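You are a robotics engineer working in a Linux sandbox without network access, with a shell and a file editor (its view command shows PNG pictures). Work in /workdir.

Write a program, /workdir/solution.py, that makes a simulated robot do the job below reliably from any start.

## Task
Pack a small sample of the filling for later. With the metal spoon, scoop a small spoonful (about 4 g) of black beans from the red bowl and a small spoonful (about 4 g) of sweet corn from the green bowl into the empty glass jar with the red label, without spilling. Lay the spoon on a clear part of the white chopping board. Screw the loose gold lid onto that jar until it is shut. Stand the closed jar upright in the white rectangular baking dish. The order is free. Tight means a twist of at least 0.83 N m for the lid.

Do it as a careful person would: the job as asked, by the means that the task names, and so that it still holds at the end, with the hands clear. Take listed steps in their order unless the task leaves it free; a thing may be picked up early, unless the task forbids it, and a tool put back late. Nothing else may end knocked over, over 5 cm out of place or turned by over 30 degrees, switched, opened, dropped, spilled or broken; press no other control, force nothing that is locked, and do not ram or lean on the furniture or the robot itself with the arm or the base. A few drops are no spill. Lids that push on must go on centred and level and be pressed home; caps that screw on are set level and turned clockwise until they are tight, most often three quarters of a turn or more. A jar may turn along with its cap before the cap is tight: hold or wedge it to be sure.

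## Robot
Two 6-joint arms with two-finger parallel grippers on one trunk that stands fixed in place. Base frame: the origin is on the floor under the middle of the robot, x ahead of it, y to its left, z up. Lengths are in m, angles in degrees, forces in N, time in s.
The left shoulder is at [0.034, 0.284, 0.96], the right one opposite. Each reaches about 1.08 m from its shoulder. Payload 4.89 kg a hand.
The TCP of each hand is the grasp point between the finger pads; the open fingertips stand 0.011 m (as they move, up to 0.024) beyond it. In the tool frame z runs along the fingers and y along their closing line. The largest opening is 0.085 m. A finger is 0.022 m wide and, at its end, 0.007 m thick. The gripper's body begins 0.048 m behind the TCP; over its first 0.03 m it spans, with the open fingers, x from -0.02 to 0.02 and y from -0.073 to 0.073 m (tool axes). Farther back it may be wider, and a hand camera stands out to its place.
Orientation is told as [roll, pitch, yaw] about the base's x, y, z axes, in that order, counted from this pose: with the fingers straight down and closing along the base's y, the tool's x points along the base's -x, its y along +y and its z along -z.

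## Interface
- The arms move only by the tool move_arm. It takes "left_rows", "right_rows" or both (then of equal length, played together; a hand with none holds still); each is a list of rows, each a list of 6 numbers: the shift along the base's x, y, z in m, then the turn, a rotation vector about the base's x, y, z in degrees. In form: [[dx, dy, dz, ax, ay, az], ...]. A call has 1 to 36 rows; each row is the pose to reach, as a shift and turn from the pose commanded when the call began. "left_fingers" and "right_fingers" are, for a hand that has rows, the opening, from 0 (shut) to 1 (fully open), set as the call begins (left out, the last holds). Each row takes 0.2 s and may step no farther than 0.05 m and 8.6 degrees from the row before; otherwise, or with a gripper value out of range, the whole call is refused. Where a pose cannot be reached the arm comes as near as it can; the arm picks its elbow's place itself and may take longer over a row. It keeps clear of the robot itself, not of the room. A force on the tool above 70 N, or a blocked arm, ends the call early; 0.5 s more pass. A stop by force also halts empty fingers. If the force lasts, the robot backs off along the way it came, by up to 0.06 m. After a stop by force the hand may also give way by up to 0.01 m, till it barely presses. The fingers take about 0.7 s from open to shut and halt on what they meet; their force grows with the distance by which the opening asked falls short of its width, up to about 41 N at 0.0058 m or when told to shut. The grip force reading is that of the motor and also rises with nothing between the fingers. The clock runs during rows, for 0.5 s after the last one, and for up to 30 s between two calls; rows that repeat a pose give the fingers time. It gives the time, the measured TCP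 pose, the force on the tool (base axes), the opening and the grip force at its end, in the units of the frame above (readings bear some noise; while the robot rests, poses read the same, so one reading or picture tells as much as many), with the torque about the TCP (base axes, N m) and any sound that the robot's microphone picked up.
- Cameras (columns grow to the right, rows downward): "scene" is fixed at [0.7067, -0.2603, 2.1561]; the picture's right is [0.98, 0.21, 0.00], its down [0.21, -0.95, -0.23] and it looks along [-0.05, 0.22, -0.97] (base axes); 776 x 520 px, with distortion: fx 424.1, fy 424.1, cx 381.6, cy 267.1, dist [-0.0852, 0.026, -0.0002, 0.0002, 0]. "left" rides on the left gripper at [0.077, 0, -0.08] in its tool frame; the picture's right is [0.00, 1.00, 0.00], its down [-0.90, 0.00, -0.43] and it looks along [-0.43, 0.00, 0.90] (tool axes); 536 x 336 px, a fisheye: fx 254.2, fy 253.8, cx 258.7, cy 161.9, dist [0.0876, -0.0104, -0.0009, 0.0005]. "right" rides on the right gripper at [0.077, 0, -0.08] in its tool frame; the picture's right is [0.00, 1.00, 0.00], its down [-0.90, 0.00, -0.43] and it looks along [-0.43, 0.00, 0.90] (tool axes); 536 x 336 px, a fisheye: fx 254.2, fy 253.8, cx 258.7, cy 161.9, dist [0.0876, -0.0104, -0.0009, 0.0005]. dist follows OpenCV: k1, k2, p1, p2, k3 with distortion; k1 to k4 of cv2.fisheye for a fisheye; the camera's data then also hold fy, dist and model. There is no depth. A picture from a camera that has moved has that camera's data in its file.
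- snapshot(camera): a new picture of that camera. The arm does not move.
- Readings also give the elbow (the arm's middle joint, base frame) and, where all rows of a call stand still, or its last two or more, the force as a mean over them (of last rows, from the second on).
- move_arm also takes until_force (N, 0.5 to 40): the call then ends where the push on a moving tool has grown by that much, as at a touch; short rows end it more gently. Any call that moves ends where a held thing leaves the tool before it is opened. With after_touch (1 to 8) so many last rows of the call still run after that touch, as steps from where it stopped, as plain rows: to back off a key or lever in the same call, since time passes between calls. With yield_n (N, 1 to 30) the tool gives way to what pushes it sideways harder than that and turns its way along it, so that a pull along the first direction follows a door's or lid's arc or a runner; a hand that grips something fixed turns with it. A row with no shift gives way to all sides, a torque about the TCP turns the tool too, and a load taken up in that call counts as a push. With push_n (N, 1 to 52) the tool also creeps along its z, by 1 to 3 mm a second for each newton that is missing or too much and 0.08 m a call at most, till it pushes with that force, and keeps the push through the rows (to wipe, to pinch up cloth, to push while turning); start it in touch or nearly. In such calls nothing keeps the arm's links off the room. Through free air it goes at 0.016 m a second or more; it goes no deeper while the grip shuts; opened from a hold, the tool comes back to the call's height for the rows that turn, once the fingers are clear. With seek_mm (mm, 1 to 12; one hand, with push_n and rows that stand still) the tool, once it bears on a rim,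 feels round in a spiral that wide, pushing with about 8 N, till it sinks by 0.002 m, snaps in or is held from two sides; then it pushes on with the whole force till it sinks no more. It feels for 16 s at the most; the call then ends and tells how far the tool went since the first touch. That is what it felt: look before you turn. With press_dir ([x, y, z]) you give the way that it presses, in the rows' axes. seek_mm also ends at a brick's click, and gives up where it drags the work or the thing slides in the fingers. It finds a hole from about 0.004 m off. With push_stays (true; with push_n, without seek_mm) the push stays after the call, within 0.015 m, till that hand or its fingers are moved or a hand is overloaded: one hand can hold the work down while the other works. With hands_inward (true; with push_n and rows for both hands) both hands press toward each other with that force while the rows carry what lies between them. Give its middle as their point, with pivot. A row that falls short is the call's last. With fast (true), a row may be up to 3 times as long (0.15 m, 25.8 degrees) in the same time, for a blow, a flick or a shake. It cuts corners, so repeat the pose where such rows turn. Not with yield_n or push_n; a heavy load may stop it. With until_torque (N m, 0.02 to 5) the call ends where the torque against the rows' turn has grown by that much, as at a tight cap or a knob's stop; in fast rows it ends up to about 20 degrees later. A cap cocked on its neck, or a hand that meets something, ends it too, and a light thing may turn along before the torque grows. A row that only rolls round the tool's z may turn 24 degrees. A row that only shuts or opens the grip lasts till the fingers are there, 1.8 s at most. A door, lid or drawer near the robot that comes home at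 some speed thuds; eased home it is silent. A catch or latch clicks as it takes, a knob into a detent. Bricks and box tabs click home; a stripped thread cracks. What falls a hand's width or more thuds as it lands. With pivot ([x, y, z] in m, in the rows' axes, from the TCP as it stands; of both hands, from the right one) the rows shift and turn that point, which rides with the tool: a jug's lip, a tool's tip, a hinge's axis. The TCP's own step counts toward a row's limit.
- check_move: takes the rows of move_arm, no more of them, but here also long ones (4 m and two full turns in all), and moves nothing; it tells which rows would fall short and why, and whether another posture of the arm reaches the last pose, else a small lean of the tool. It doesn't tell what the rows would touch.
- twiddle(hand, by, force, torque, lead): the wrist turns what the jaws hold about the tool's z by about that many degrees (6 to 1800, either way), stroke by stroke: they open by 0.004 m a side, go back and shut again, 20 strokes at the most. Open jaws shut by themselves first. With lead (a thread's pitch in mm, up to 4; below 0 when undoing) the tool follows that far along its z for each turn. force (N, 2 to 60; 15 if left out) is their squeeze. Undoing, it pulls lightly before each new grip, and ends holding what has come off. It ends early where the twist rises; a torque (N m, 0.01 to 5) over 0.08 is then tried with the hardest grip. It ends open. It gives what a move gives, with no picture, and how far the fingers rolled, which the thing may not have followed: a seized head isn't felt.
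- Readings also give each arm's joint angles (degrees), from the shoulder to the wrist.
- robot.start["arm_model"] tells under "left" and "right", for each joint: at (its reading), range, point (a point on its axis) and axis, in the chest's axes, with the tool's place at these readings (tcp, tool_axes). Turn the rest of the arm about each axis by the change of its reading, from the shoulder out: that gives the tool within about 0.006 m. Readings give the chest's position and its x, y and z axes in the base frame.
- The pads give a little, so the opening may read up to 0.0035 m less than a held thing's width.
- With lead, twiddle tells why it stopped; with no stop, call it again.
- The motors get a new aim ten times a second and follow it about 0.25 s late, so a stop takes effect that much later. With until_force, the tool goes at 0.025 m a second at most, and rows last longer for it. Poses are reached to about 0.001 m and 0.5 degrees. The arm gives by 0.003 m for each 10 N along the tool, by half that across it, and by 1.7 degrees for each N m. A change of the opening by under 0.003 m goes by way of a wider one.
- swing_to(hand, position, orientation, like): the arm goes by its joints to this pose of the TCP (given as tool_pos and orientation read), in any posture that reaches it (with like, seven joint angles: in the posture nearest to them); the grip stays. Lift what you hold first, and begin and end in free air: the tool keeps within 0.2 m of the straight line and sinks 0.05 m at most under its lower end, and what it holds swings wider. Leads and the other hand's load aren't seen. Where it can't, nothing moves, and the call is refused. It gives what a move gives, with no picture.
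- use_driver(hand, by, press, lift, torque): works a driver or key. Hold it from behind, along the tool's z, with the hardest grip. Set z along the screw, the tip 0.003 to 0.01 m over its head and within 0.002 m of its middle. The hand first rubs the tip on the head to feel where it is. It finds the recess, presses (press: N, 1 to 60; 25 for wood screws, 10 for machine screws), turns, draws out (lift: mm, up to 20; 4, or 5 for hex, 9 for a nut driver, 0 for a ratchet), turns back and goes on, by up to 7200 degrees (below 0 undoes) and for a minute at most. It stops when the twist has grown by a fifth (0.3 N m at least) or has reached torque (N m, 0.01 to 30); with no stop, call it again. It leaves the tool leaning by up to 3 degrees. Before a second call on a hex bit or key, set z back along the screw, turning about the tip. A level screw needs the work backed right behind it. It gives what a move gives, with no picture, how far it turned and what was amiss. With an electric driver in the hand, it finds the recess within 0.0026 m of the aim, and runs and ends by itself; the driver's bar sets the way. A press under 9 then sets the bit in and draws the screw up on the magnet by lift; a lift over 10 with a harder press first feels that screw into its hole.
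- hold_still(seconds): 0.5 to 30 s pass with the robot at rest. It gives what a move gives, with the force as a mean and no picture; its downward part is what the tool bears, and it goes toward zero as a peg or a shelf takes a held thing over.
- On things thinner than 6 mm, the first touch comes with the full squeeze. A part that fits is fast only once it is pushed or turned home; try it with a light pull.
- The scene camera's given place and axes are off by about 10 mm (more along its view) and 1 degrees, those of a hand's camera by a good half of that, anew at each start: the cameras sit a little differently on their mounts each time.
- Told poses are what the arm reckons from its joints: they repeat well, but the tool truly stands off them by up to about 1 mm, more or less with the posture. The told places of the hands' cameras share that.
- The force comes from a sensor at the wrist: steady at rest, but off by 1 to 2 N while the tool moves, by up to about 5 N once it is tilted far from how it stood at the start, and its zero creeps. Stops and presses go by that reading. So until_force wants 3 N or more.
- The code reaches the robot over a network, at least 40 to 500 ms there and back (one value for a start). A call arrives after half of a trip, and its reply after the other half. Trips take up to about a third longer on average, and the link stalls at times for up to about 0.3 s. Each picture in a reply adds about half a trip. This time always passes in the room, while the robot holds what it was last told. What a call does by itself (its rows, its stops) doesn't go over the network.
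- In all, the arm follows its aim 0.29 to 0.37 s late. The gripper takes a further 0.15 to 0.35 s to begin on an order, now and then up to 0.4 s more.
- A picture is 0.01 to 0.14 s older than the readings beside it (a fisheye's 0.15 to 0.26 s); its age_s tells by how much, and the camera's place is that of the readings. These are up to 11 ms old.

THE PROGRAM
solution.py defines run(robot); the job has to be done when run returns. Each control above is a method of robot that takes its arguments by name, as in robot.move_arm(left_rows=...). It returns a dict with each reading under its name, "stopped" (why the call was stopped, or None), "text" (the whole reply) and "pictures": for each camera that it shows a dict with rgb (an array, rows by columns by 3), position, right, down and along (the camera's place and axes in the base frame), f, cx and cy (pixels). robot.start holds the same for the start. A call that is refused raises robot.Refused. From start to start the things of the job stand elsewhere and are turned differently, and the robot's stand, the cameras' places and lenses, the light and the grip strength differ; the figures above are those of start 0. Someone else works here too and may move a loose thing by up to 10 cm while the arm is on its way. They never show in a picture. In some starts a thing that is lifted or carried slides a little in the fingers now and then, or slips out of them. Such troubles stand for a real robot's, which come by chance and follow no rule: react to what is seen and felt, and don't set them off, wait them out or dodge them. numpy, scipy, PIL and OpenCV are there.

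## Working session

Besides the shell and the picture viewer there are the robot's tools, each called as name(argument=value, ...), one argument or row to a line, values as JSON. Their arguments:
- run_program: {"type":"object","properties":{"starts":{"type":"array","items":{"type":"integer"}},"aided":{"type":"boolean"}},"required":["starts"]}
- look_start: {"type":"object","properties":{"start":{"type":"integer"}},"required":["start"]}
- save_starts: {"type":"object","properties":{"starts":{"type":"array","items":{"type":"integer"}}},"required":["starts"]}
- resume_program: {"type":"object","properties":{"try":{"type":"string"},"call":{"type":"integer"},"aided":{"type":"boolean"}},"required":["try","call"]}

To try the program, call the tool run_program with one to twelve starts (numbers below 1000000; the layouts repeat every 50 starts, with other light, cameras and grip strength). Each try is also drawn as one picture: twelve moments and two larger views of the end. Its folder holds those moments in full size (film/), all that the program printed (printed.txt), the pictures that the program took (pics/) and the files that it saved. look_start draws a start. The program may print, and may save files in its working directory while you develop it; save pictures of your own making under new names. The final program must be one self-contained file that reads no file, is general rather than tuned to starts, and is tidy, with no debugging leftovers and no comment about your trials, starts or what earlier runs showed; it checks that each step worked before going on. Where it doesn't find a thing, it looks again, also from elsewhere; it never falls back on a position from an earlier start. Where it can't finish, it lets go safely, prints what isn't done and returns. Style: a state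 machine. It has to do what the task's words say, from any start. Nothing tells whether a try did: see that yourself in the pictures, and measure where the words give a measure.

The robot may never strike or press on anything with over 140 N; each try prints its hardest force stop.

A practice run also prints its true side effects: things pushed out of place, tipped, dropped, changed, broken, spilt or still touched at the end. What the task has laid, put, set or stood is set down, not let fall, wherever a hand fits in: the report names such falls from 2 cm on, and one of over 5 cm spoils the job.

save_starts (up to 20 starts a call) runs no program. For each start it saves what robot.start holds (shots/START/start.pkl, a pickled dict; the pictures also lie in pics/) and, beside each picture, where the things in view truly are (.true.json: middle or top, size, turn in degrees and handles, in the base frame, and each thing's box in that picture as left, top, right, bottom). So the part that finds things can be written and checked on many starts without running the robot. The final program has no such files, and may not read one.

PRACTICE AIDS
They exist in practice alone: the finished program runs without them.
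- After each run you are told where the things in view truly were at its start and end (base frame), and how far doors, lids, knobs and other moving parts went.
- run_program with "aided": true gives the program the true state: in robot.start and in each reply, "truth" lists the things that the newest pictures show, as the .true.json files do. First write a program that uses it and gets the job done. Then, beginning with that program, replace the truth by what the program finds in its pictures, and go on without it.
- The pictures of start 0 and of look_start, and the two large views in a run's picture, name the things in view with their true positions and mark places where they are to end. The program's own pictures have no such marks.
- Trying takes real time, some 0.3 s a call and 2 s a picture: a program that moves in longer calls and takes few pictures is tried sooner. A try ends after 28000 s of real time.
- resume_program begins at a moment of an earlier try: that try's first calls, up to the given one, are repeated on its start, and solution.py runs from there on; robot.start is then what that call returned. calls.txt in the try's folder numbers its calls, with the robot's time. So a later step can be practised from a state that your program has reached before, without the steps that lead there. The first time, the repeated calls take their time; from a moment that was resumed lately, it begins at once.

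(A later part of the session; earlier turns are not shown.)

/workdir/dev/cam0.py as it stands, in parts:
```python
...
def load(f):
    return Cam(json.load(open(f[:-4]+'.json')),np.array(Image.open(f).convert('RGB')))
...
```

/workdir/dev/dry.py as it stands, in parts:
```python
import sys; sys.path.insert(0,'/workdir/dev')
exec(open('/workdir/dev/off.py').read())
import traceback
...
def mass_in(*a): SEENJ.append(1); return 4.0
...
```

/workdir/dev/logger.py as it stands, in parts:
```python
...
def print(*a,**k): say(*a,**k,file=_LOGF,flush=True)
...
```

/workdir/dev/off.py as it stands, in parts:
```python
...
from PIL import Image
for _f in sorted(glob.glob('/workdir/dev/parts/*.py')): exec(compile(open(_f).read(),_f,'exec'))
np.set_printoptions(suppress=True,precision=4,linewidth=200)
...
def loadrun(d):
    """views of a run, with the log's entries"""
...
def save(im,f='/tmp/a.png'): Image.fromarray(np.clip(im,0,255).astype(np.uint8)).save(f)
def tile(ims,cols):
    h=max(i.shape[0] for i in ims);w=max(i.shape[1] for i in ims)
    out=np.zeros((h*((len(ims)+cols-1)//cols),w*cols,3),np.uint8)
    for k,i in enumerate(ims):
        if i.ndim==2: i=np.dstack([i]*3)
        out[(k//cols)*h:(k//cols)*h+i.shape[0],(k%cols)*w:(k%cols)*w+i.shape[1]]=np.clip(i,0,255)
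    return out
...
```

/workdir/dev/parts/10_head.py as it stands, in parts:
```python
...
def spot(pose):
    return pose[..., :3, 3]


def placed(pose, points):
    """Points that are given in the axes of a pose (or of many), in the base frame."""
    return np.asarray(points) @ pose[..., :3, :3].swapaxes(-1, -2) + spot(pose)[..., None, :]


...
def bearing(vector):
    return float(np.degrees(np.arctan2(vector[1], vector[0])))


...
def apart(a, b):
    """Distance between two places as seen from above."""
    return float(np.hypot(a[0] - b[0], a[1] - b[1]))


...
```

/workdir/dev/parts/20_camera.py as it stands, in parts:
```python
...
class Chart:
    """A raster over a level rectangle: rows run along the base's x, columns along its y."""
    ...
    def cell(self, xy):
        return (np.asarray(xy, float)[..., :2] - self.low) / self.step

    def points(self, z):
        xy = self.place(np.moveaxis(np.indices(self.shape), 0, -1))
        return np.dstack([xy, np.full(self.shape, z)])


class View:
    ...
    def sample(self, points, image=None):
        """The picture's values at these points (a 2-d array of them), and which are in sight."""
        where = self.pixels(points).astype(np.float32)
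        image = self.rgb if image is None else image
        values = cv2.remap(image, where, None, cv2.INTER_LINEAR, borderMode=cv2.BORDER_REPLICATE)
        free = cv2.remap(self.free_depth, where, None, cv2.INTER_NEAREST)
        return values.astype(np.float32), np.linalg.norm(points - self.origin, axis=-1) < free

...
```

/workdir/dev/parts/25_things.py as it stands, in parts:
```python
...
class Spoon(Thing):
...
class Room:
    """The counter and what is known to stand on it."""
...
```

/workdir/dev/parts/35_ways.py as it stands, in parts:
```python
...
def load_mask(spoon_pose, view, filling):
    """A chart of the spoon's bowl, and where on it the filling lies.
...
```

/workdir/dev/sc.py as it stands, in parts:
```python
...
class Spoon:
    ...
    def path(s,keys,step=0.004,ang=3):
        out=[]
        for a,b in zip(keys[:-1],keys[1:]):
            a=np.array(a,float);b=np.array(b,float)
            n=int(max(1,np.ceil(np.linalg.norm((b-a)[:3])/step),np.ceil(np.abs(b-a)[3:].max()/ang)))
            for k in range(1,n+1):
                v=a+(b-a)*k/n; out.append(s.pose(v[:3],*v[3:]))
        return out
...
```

```bash
cd /workdir; cat > dev/short.sh <<'EOF'
for d in "$@"; do echo "### $d $(tail -1 $d/log.txt)"; grep -E "^[a-z_]+: |nowhere|Not done|Trace|Error|sound|heard" $d/log.txt | cut -c1-150; grep -E "^load" $d/log.txt | awk '{ if ($2=="IN") printf "[JAR %s] ", $5; else if ($2=="jar") printf "j%s ", $(NF-2); else printf "%s%s@%s ", substr($2,1,1), $(NF-2), $(NF-4)*1000 }'; echo; grep -E "^== " $d/log.txt | awk '{printf "%s ", $2}' | sed 's/survey //; s/lay_spoon hold_jar pick_lid set_lid tighten grip_jar carry_jar/…/'; echo; done
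EOF
sh dev/short.sh runs/037_*; python3 dev/injar.py runs/037_*
```

```text
### runs/037_start200 end t=672
b0.25@5 b7.72@5 b3.22@2.4 j2.83 j0.27 [JAR 1.50] b0.44@2.4 b0.74@2.4 b0.29@3.4 b1.12@4.8 b1.87@5.6 j1.81 j1.40 j1.40 [JAR 2.50] b1.09@5.6 b1.19@5.6 j1.22 j0.89 j0.80 [JAR 2.42] b1.14@5.6 b2.02@5.6 b2.36@5.1 b0.99@4.4 j1.02 j0.40 [JAR 3.00] c0.00@5 c2.73@5 c1.48@5.9 c2.35@7.7 c3.53@8.8 j3.09 j0.00 [JAR 3.65] 
pick_spoon pass_spoon scoop pour scoop pour scoop pour scoop pour scoop pour … 
### runs/037_start202 end t=567
hold_jar: the jar is not in front of the hand
b0.00@5 b3.00@5 b4.85@5.7 b2.98@5.1 b2.76@5.8 b3.02@6.7 j2.74 j0.00 [JAR 2.50] b0.03@6.7 b6.03@6.7 b0.96@3.9 j0.98 j0.00 [JAR 2.79] b0.01@3.9 b0.48@3.9 j0.42 j0.00 [JAR 3.26] c0.00@5 c4.19@5 j4.12 j0.00 [JAR 3.30] 
pick_spoon pass_spoon scoop pour scoop pour scoop pour scoop pour lay_spoon hold_jar recover hold_jar pick_lid set_lid tighten grip_jar carry_jar 
### runs/037_start203 end t=382
b0.08@5 b3.79@5 j4.01 j0.00 [JAR 4.85] c0.00@5 c3.78@5 j3.30 j0.00 [JAR 5.05] 
pick_spoon pass_spoon scoop pour scoop pour … 
### runs/037_start205 end t=442
b0.02@5 b6.57@5 b1.04@3.2 b1.78@5.3 b4.99@6.8 b2.37@6.1 b1.78@7.3 b4.42@8.8 j7.01 j0.00 [JAR 7.85] c0.00@5 c4.38@5 j3.11 j0.00 [JAR 4.65] 
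pick_spoon pass_spoon scoop pour scoop pour … 
### runs/037_start206 end t=513
b0.01@5 b4.68@5 b7.35@4.5 b1.68@2.2 b4.38@3.8 j3.76 j0.00 [JAR 4.52] c0.00@5 c6.71@5 c8.02@3.1 c4.50@0.3 j4.17 j0.00 [JAR 8.75] 
pick_spoon pass_spoon scoop pour scoop pour pass_back pass_spoon … 
### runs/037_start208 end t=536
b1.06@5 b0.05@5 b0.00@5 b6.37@5 b1.68@3.3 b6.38@5 b1.81@3.3 b2.20@4.8 b2.23@6.1 b4.11@7.3 j4.29 j0.05 [JAR 3.39] c0.00@5 c5.29@5 c2.20@4.1 c6.14@5.4 c2.49@3.9 c1.86@4.9 c4.44@6.4 j3.36 j0.00 [JAR 4.98] 
pick_spoon pass_spoon scoop scoop scoop pour scoop pour … 
### runs/037_start209 end t=494
b0.69@5 b4.94@5 b6.32@4.3 b2.83@2.7 b3.96@3.5 j3.40 j0.20 [JAR 3.08] b0.78@3.5 b2.07@3.5 b2.63@2.7 b0.45@1.4 j0.60 j0.31 [JAR 3.07] c0.00@5 c3.14@5 c4.53@5.6 j4.16 j0.00 [JAR 6.46] 
pick_spoon pass_spoon scoop pour scoop pour scoop pour … 
### runs/037_start210 end t=568
b0.00@5 b6.02@5 b2.23@3.6 b1.66@4.8 b4.85@6.5 b3.44@5.9 j3.02 j0.01 [JAR 3.01] b0.02@5.9 b0.09@5.9 b1.17@6.5 j0.85 j0.01 [JAR 4.16] c0.00@5 c4.85@5 c3.00@4.4 c1.73@5.1 c3.78@6.7 j3.81 j0.00 [JAR 3.40] 
pick_spoon pass_spoon scoop pour scoop pour scoop pour lay_spoon hold_jar move_jar hold_jar pick_lid set_lid tighten grip_jar carry_jar 
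### runs/037_start212 end t=586
b0.06@5 b0.16@5 b6.58@5 b3.75@3.2 j3.77 j1.30 j0.57 [JAR 2.56] b0.09@3.2 b0.74@3.2 j0.12 j0.00 [JAR 3.22] c0.00@5 c10.48@5 c3.23@2.2 j3.30 j0.00 [JAR 4.08] 
pick_spoon pass_spoon scoop scoop pour scoop pass_back pass_spoon scoop pour scoop pour … 
### runs/037_start213 end t=729
b0.91@5 b7.17@5 b2.46@2.8 b5.36@3.9 b3.00@2.9 j2.85 j2.47 j0.50 [JAR 1.64] b0.51@2.9 b1.45@2.9 j1.36 j0.65 j0.80 [JAR 2.09] b0.50@2.9 b1.43@2.9 j1.75 j1.13 j1.23 [JAR 3.36] c0.00@5 c4.85@5 c0.28@4.4 c0.87@7 c3.50@9.2 j2.54 j0.00 [JAR 2.88] c0.00@9.2 c2.63@9.2 c2.24@8.2 c2.09@7.4 c2.01@6.8 j1.48 j0.00 [JAR 4.58] 
pick_spoon pass_spoon scoop pour scoop pour scoop pour scoop pour scoop pour … 
### runs/037_start215 end t=816
b0.89@5 b7.40@5 b3.30@2.6 j4.56 j2.30 j1.63 [JAR 0.54] b1.47@2.6 b3.53@2.6 b0.63@1.6 b1.31@2.6 j1.62 j0.41 j0.44 [JAR 1.14] b0.63@2.6 b2.30@2.6 b0.68@1.9 j0.70 j0.69 j0.63 [JAR 1.15] b0.76@1.9 b0.52@1.9 j0.90 j0.61 j0.47 [JAR 1.11] b0.54@1.9 b0.52@1.9 j0.80 j0.73 j0.61 [JAR 1.12] b1.04@1.9 b0.38@1.9 j0.51 j0.74 j0.56 [JAR 1.10] b1.10@1.9 b0.70@1.9 j0.92 j0.20 [JAR 1.15] c0.00@5 c4.92@5 c1.18@4.4 c2.43@6.3 c3.27@7.4 j3.19 j0.00 [JAR 7.00] 
pick_spoon pass_spoon scoop pour scoop pour scoop pour scoop pour scoop pour scoop pour scoop pour scoop pour … 
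### runs/037_start217 end t=412
carry_jar: the jar has slid down in the left hand
b0.08@5 b6.33@5 b3.79@3.4 j2.76 j0.00 [JAR 3.52] c0.00@5 c4.35@5 j4.53 j0.00 [JAR 5.40] 
pick_spoon pass_spoon scoop pour scoop pour … recover grip_jar carry_jar 
```

View /tmp/a.png

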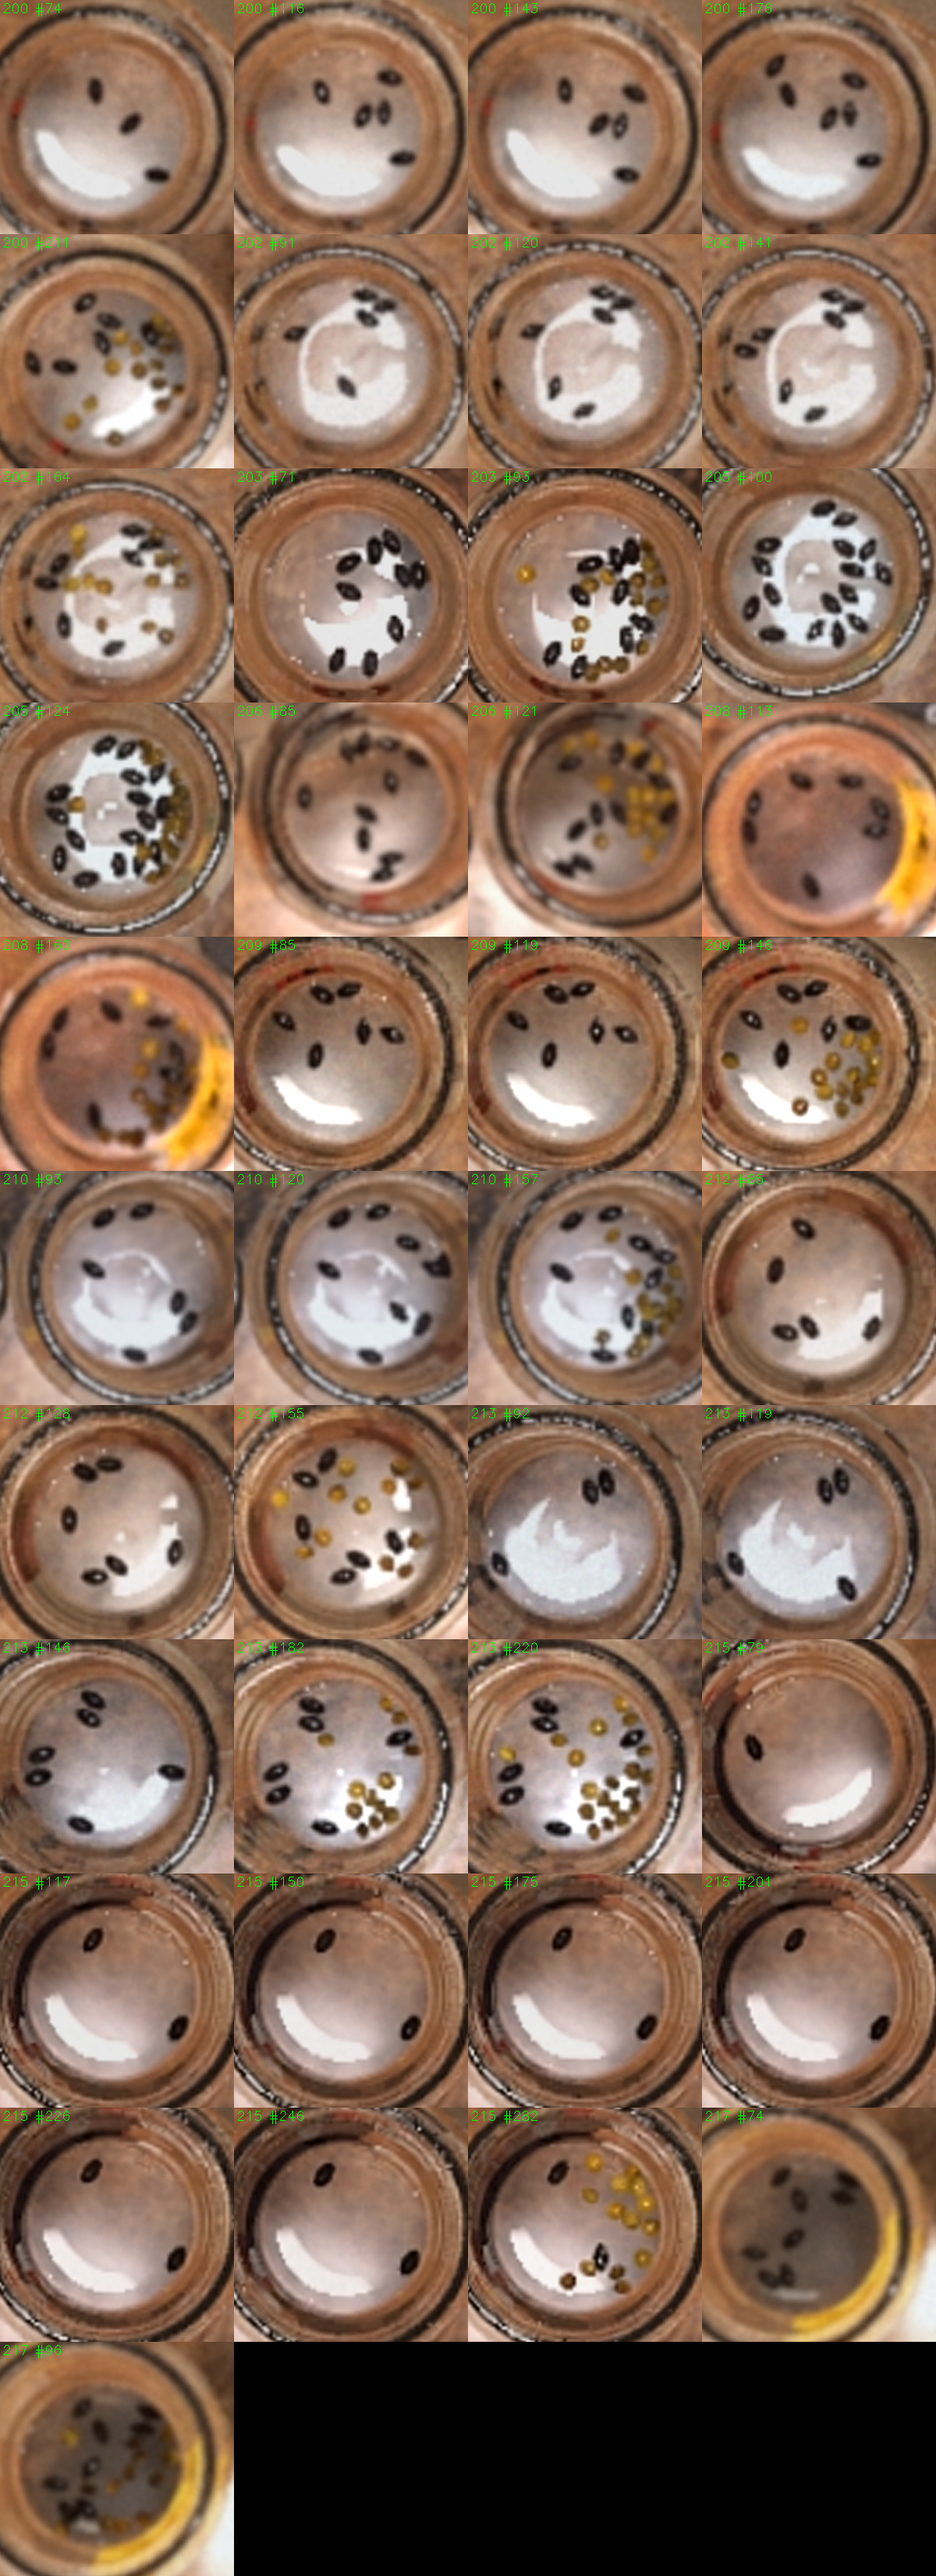

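```bash
cd /workdir; cat > /tmp/l2.py <<'EOF'
import sys; sys.path.insert(0,'/workdir/dev')
exec(open('/workdir/dev/off.py').read())
ims=[]
for d in sys.argv[1:]:
    vs,log=loadrun(d); n=0
    for v in vs:
        if v.hand=='left' and v.tag.startswith('load black') and 'spoon' in v.log and n<12:
            n+=1
            P=v.log['spoon']; f=v.tag.split()[1]; ch,m=load_mask(P,v,f); im=v.sample(placed(P,ch.points(0.013)))[0]; im=(255*(np.clip(im,0,255)/255)**0.6).astype(np.uint8)
            im=cv2.resize(im,None,fx=1.25,fy=1.25); cs,_=cv2.findContours(cv2.resize(m.astype(np.uint8),None,fx=1.25,fy=1.25),cv2.RETR_LIST,cv2.CHAIN_APPROX_NONE); cv2.drawContours(im,cs,-1,(0,255,255),1)
            e=(v.origin if hasattr(v,'origin') else v.told_origin)-placed(P,[(0.07,0,0.012)])[0]; e=e@P[:3,:3]
            cv2.putText(im,'%s %d'%(d.split('start')[1],m.sum()/4),(2,14),0,0.5,(0,255,0),1); cv2.putText(im,'%.0f %.0f %.0f'%(bearing(e),np.degrees(np.arcsin(e[2]/np.linalg.norm(e))),1000*np.linalg.norm(e)),(2,30),0,0.5,(0,255,0),1); ims.append(im)
    while len(ims)%12: ims.append(np.zeros((2,2,3)))
save(tile(ims,12))
EOF
python3 /tmp/l2.py runs/037_start{215,200,213,205,209,212,208}
```

```text
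(no output)
```

View /tmp/a.png

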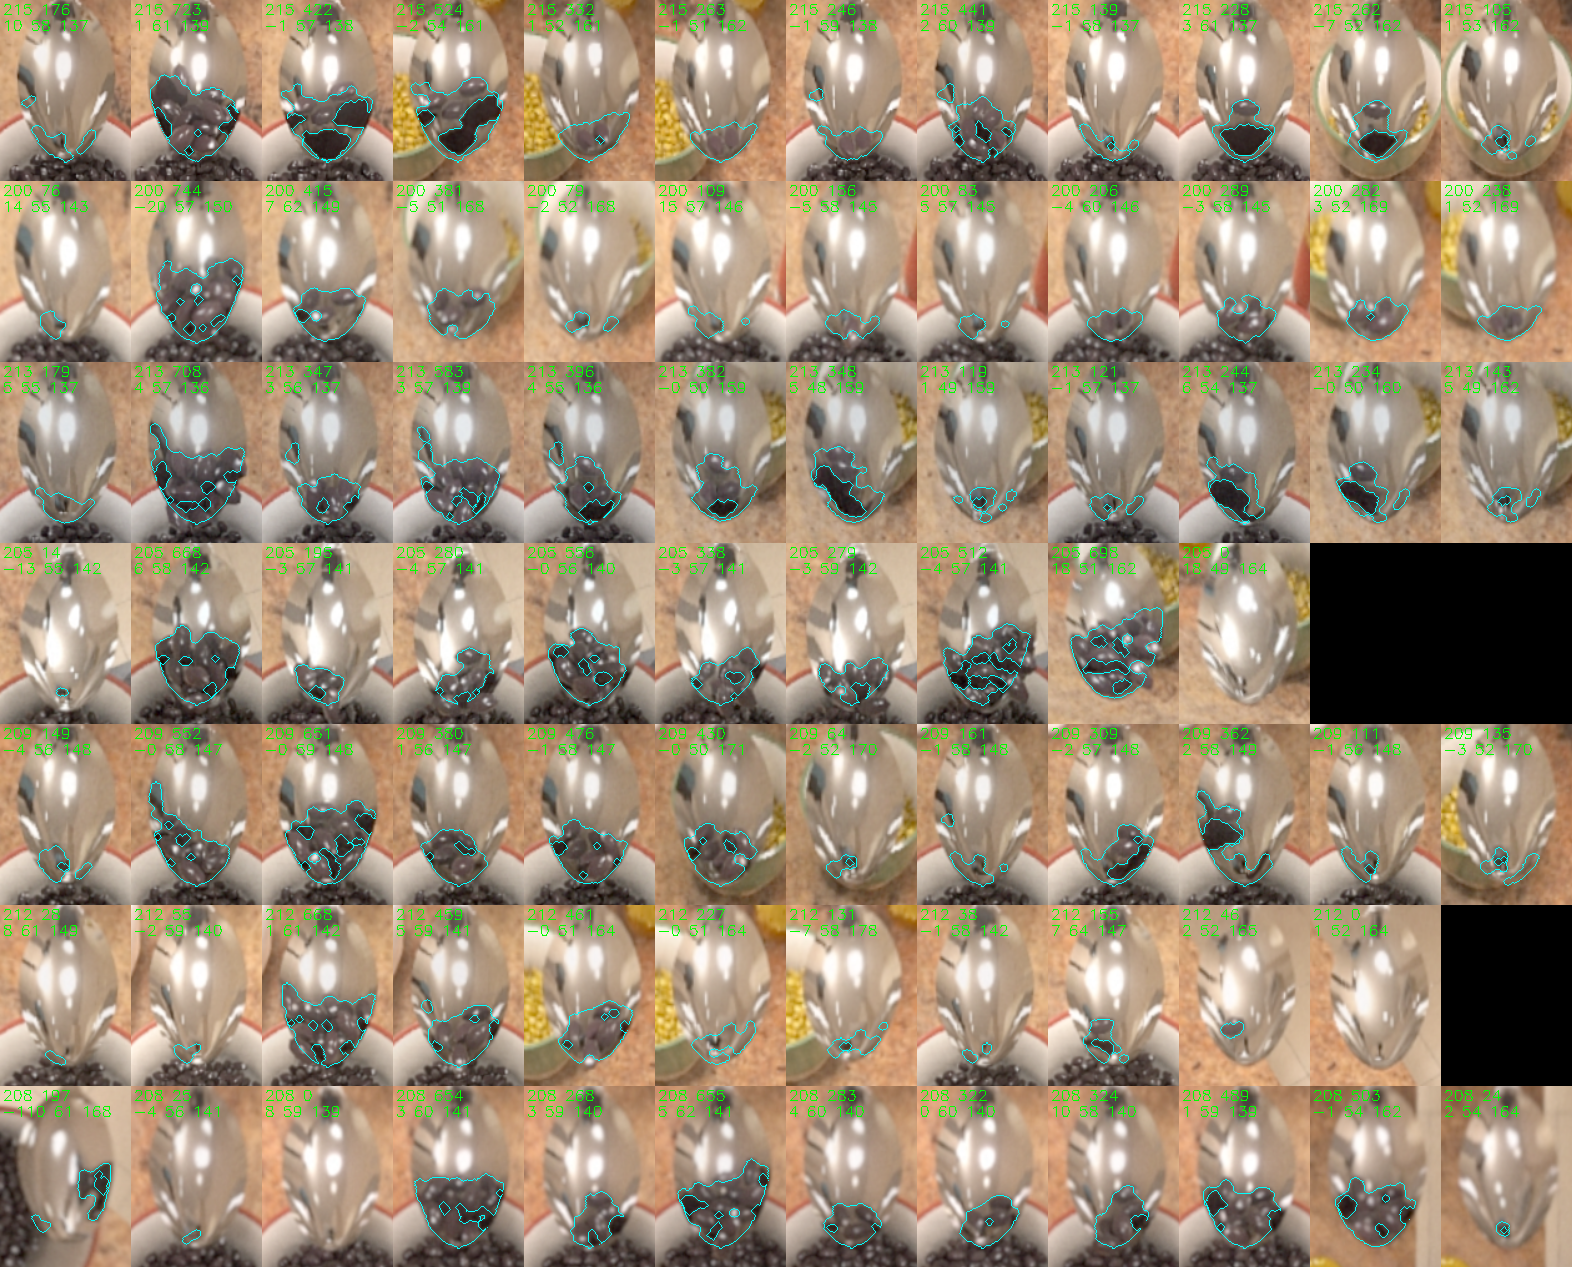

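```bash
cd /workdir; cat > /tmp/l3.py <<'EOF'
import sys; sys.path.insert(0,'/workdir/dev')
exec(open('/workdir/dev/off.py').read())
ims=[]
for a in sys.argv[1:]:
    d,ks=a.split(':'); vs,log=loadrun('runs/'+d)
    L=[i for i,v in enumerate(vs) if v.hand=='left' and v.tag.startswith('load') and 'spoon' in v.log]
    for k in map(int,ks.split(',')):
        v=vs[L[k]]; P=v.log['spoon']; ch=Chart((0.02,-0.03),(0.11,0.03),0.00024); im=v.sample(placed(P,ch.points(0.013)))[0]; im=(255*(np.clip(im,0,255)/255)**0.7).astype(np.uint8).copy()
        cv2.putText(im,'%s %d'%(d[-3:],k),(2,14),0,0.5,(0,255,0),1); ims.append(im)
save(tile(ims,6))
EOF
python3 /tmp/l3.py 037_start215:2,3,4,5,6,9 037_start200:2,3,4,10,11,12 037_start213:4,5,6,7,9,11
```

```text
(no output)
```

View /tmp/a.png

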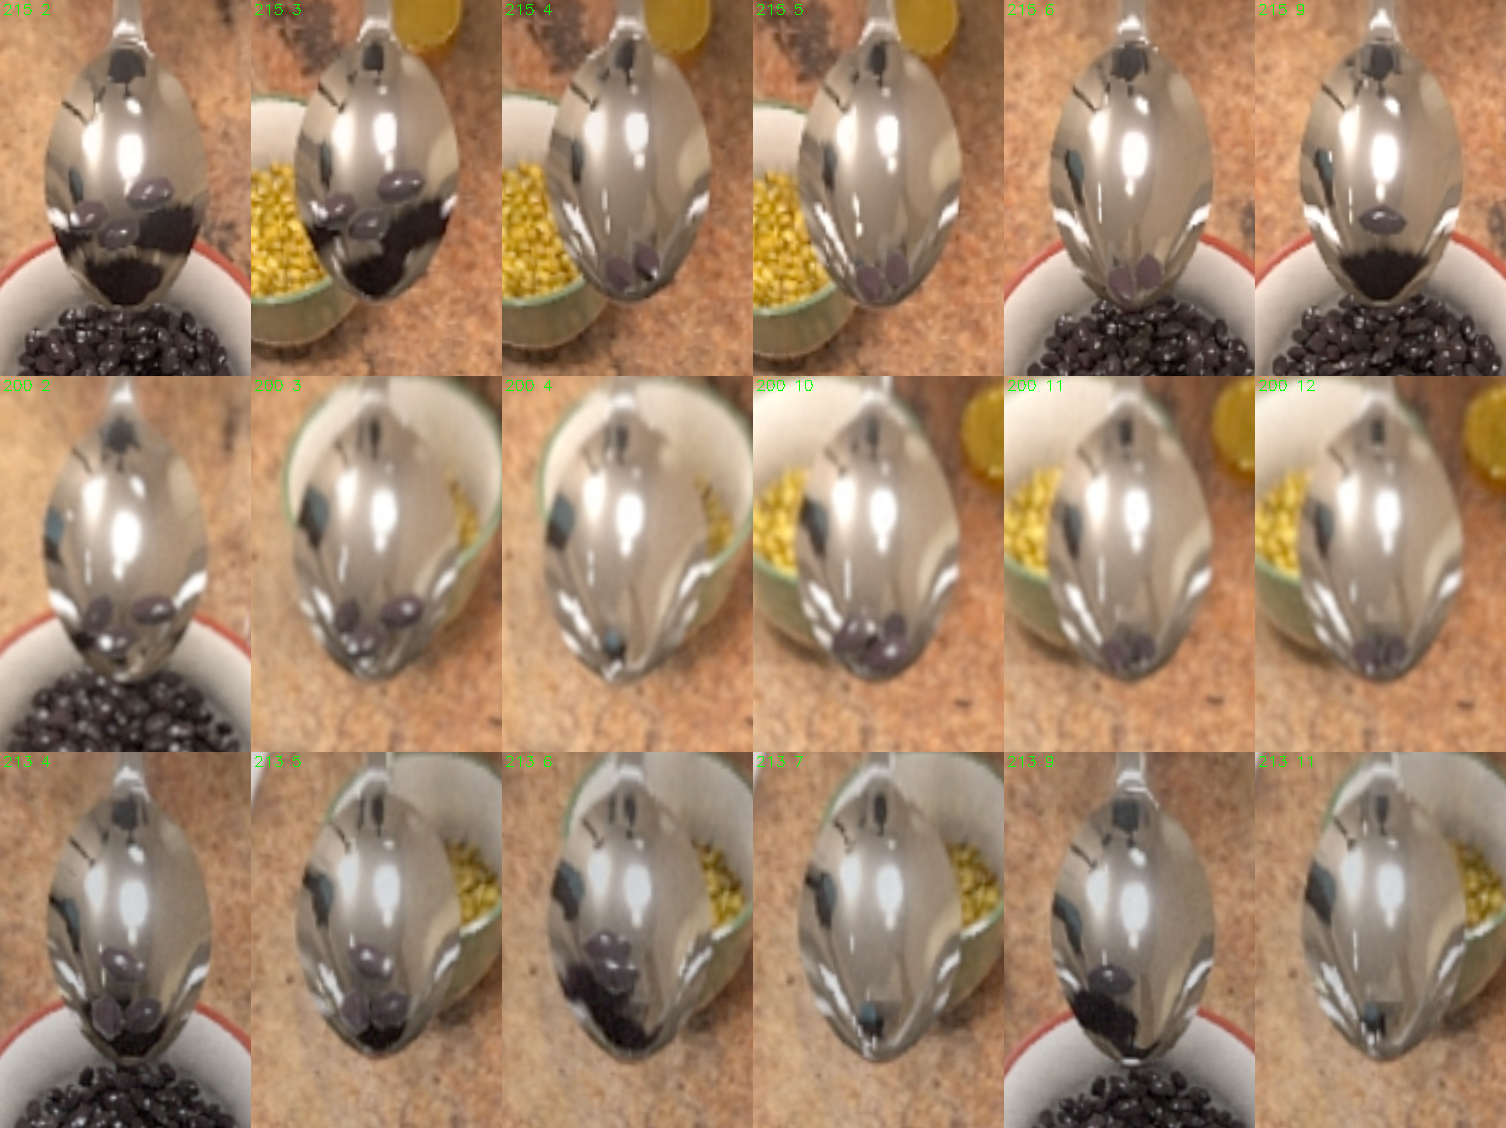

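```bash
cd /workdir; cat > dev/bset.py <<'EOF'
"""all bean-load views with what the jar says about them -> /tmp/bset.pkl"""
import sys,glob,pickle; sys.path.insert(0,'/workdir/dev')
exec(open('/workdir/dev/off.py').read())
S=[]; ch=Chart((0.03, -0.026), (0.102, 0.026), 0.0005)
for d in sorted(glob.glob('/workdir/runs/03[4-9]_*')+glob.glob('/workdir/runs/04*')):
    try: vs,log=loadrun(d)
    except Exception as e: continue
    room=Room(0.91); prev=0; k=0; mine=[]
    for i,v in enumerate(vs):
        if v.hand=='left' and v.tag.startswith('load black') and 'spoon' in v.log:
            P=v.log['spoon']; at='jar' if apart(placed(P,[(0.08,0,0)])[0],spot(v.log['belief']['jar']))<0.06 else 'bowl'
            mine.append(dict(run=d.split('/')[-1].replace('_start','/'),k=k,at=at,rgb=v.sample(placed(P,ch.points(0.013)))[0],n=None,depth=float(v.tag.split()[2]))); k+=1
        if v.hand=='left' and v.tag=='in jar' and mine and vs[i-2].tag.startswith('load black'):
            room.jar.rest=v.log['belief']['jar']; m=mass_in(room.jar,v,room.beans); mine[-1]['jar']=(m-prev)*2; prev=m
    S+=mine
pickle.dump(S,open('/tmp/bset.pkl','wb')); print(len(S))
EOF
python3 dev/bset.py; cat > /tmp/bv.py <<'EOF'
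import sys; sys.path.insert(0,'/workdir/dev')
exec(open('/workdir/dev/off.py').read())
S=pickle.load(open('/tmp/bset.pkl','rb')); ch=Chart((0.03, -0.026), (0.102, 0.026), 0.0005); pts=ch.points(0.013)
rim = np.concatenate([Spoon.edge[10:], (Spoon.edge[10:] * (1, -1, 1))[::-1]])
inside = cv2.fillPoly(np.zeros(ch.shape, np.uint8), [np.round(ch.cell(rim)[:, ::-1]).astype(np.int32)], 1) > 0
ims=[]
seen=set()
for i,s in enumerate(S):
    if s['k']==1 or (s['run'] in('037/215','037/200') and s['k'] in (2,4,9,11)):
        L=np.log(cv2.GaussianBlur(s['rgb'].astype(np.float32),(0,0),1.5)+6); d=L-np.median(L[inside&(pts[...,0]<0.06)],axis=0)
        b=d.mean(2); p=(d[...,0]+d[...,2])/2-d[...,1]; c=d[...,2]-d[...,1]
        im=(255*(np.clip(s['rgb'],0,255)/255)**0.6).astype(np.uint8).copy(); cv2.putText(im,s['run'][4:],(2,14),0,0.45,(0,255,0),1)
        ims+=[im[40:]*0+im[40:],np.clip(p*1200,0,255)[40:],np.clip(c*700,0,255)[40:]]
save(tile(ims,15))
EOF
python3 /tmp/bv.py
```

```text
317
```

View /tmp/a.png

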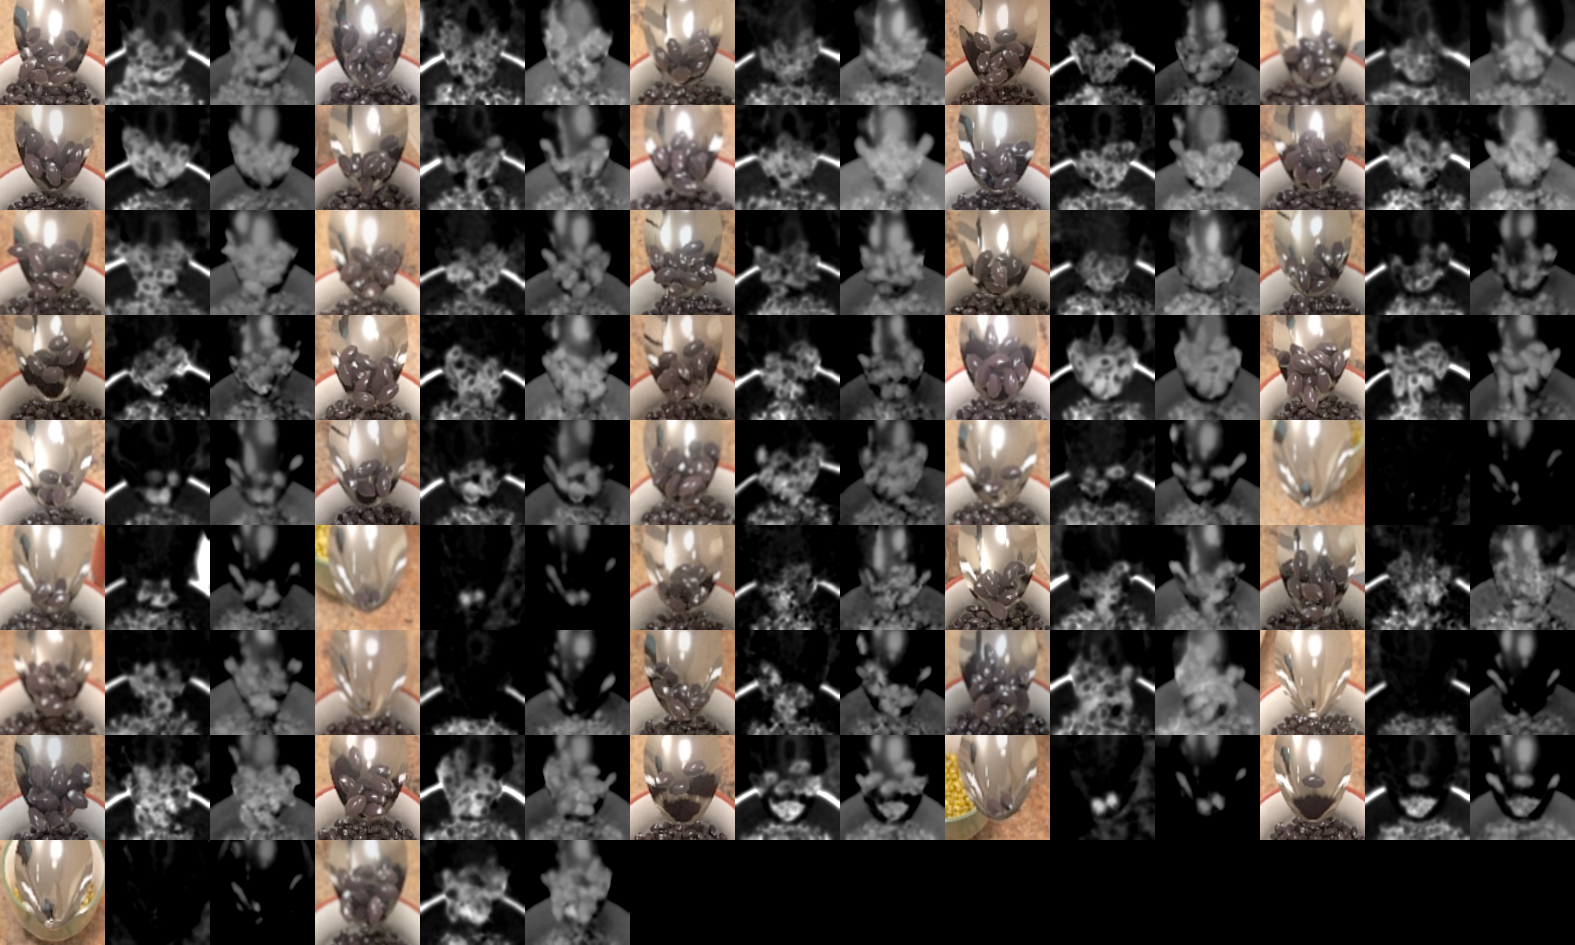

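```bash
cd /workdir; cat > /tmp/bs.py <<'EOF'
import sys; sys.path.insert(0,'/workdir/dev')
exec(open('/workdir/dev/off.py').read())
S=pickle.load(open('/tmp/bset.pkl','rb')); ims=[]
a,b=int(sys.argv[1]),int(sys.argv[2])
for i,s in list(enumerate(S))[a:b]:
    im=s['rgb'][40:140,8:96]; im=im/np.median(s['rgb'][20:60,30:74])*120; im=cv2.resize((255*(np.clip(im,0,255)/255)**0.6).astype(np.uint8),None,fx=1.5,fy=1.5,interpolation=cv2.INTER_CUBIC)
    cv2.putText(im,'%d %s %s'%(i,s['run'][4:] if s['k']==0 else s['at'][0],'J%.1f'%s['jar'] if 'jar' in s else ''),(2,14),0,0.5,(0,90,0),2); ims.append(im)
save(tile(ims,12))
EOF
python3 -c "
import pickle
S=pickle.load(open('/tmp/bset.pkl','rb')); print([(i,s['run']) for i,s in enumerate(S) if s['k']==0])"; python3 /tmp/bs.py 145 241
```

```text
[(0, '034/150'), (6, '034/151'), (17, '034/152'), (21, '034/154'), (27, '034/155'), (36, '034/157'), (45, '035/153'), (49, '035/156'), (53, '035/159'), (57, '035/161'), (61, '035/163'), (67, '035/165'), (71, '035/166'), (79, '035/168'), (90, '036/166'), (94, '036/168'), (98, '036/201'), (102, '036/204'), (109, '036/207'), (114, '036/211'), (129, '036/214'), (140, '036/219'), (145, '037/200'), (169, '037/202'), (186, '037/203'), (190, '037/205'), (200, '037/206'), (207, '037/208'), (219, '037/209'), (232, '037/210'), (245, '037/212'), (256, '037/213'), (274, '037/215'), (312, '037/217')]
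```

View /tmp/a.png

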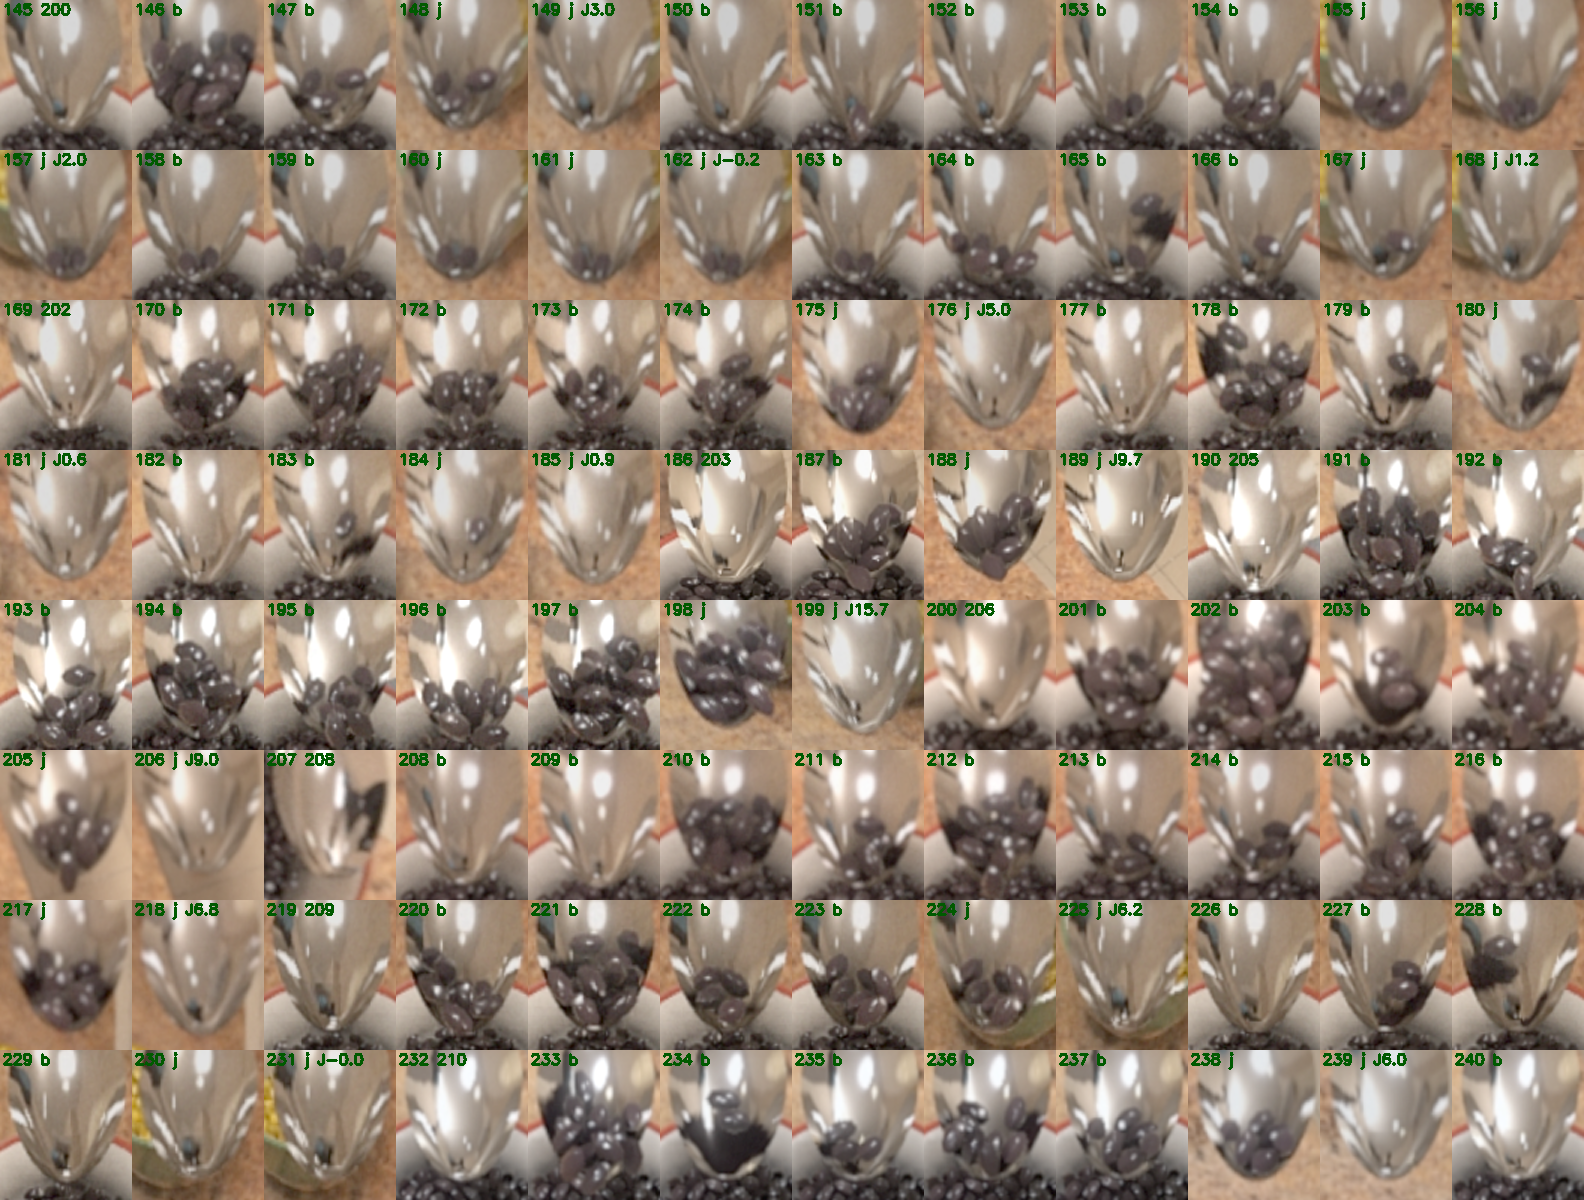

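```bash
cd /workdir; python3 /tmp/bs.py 241 317
```

```text
(no output)
```

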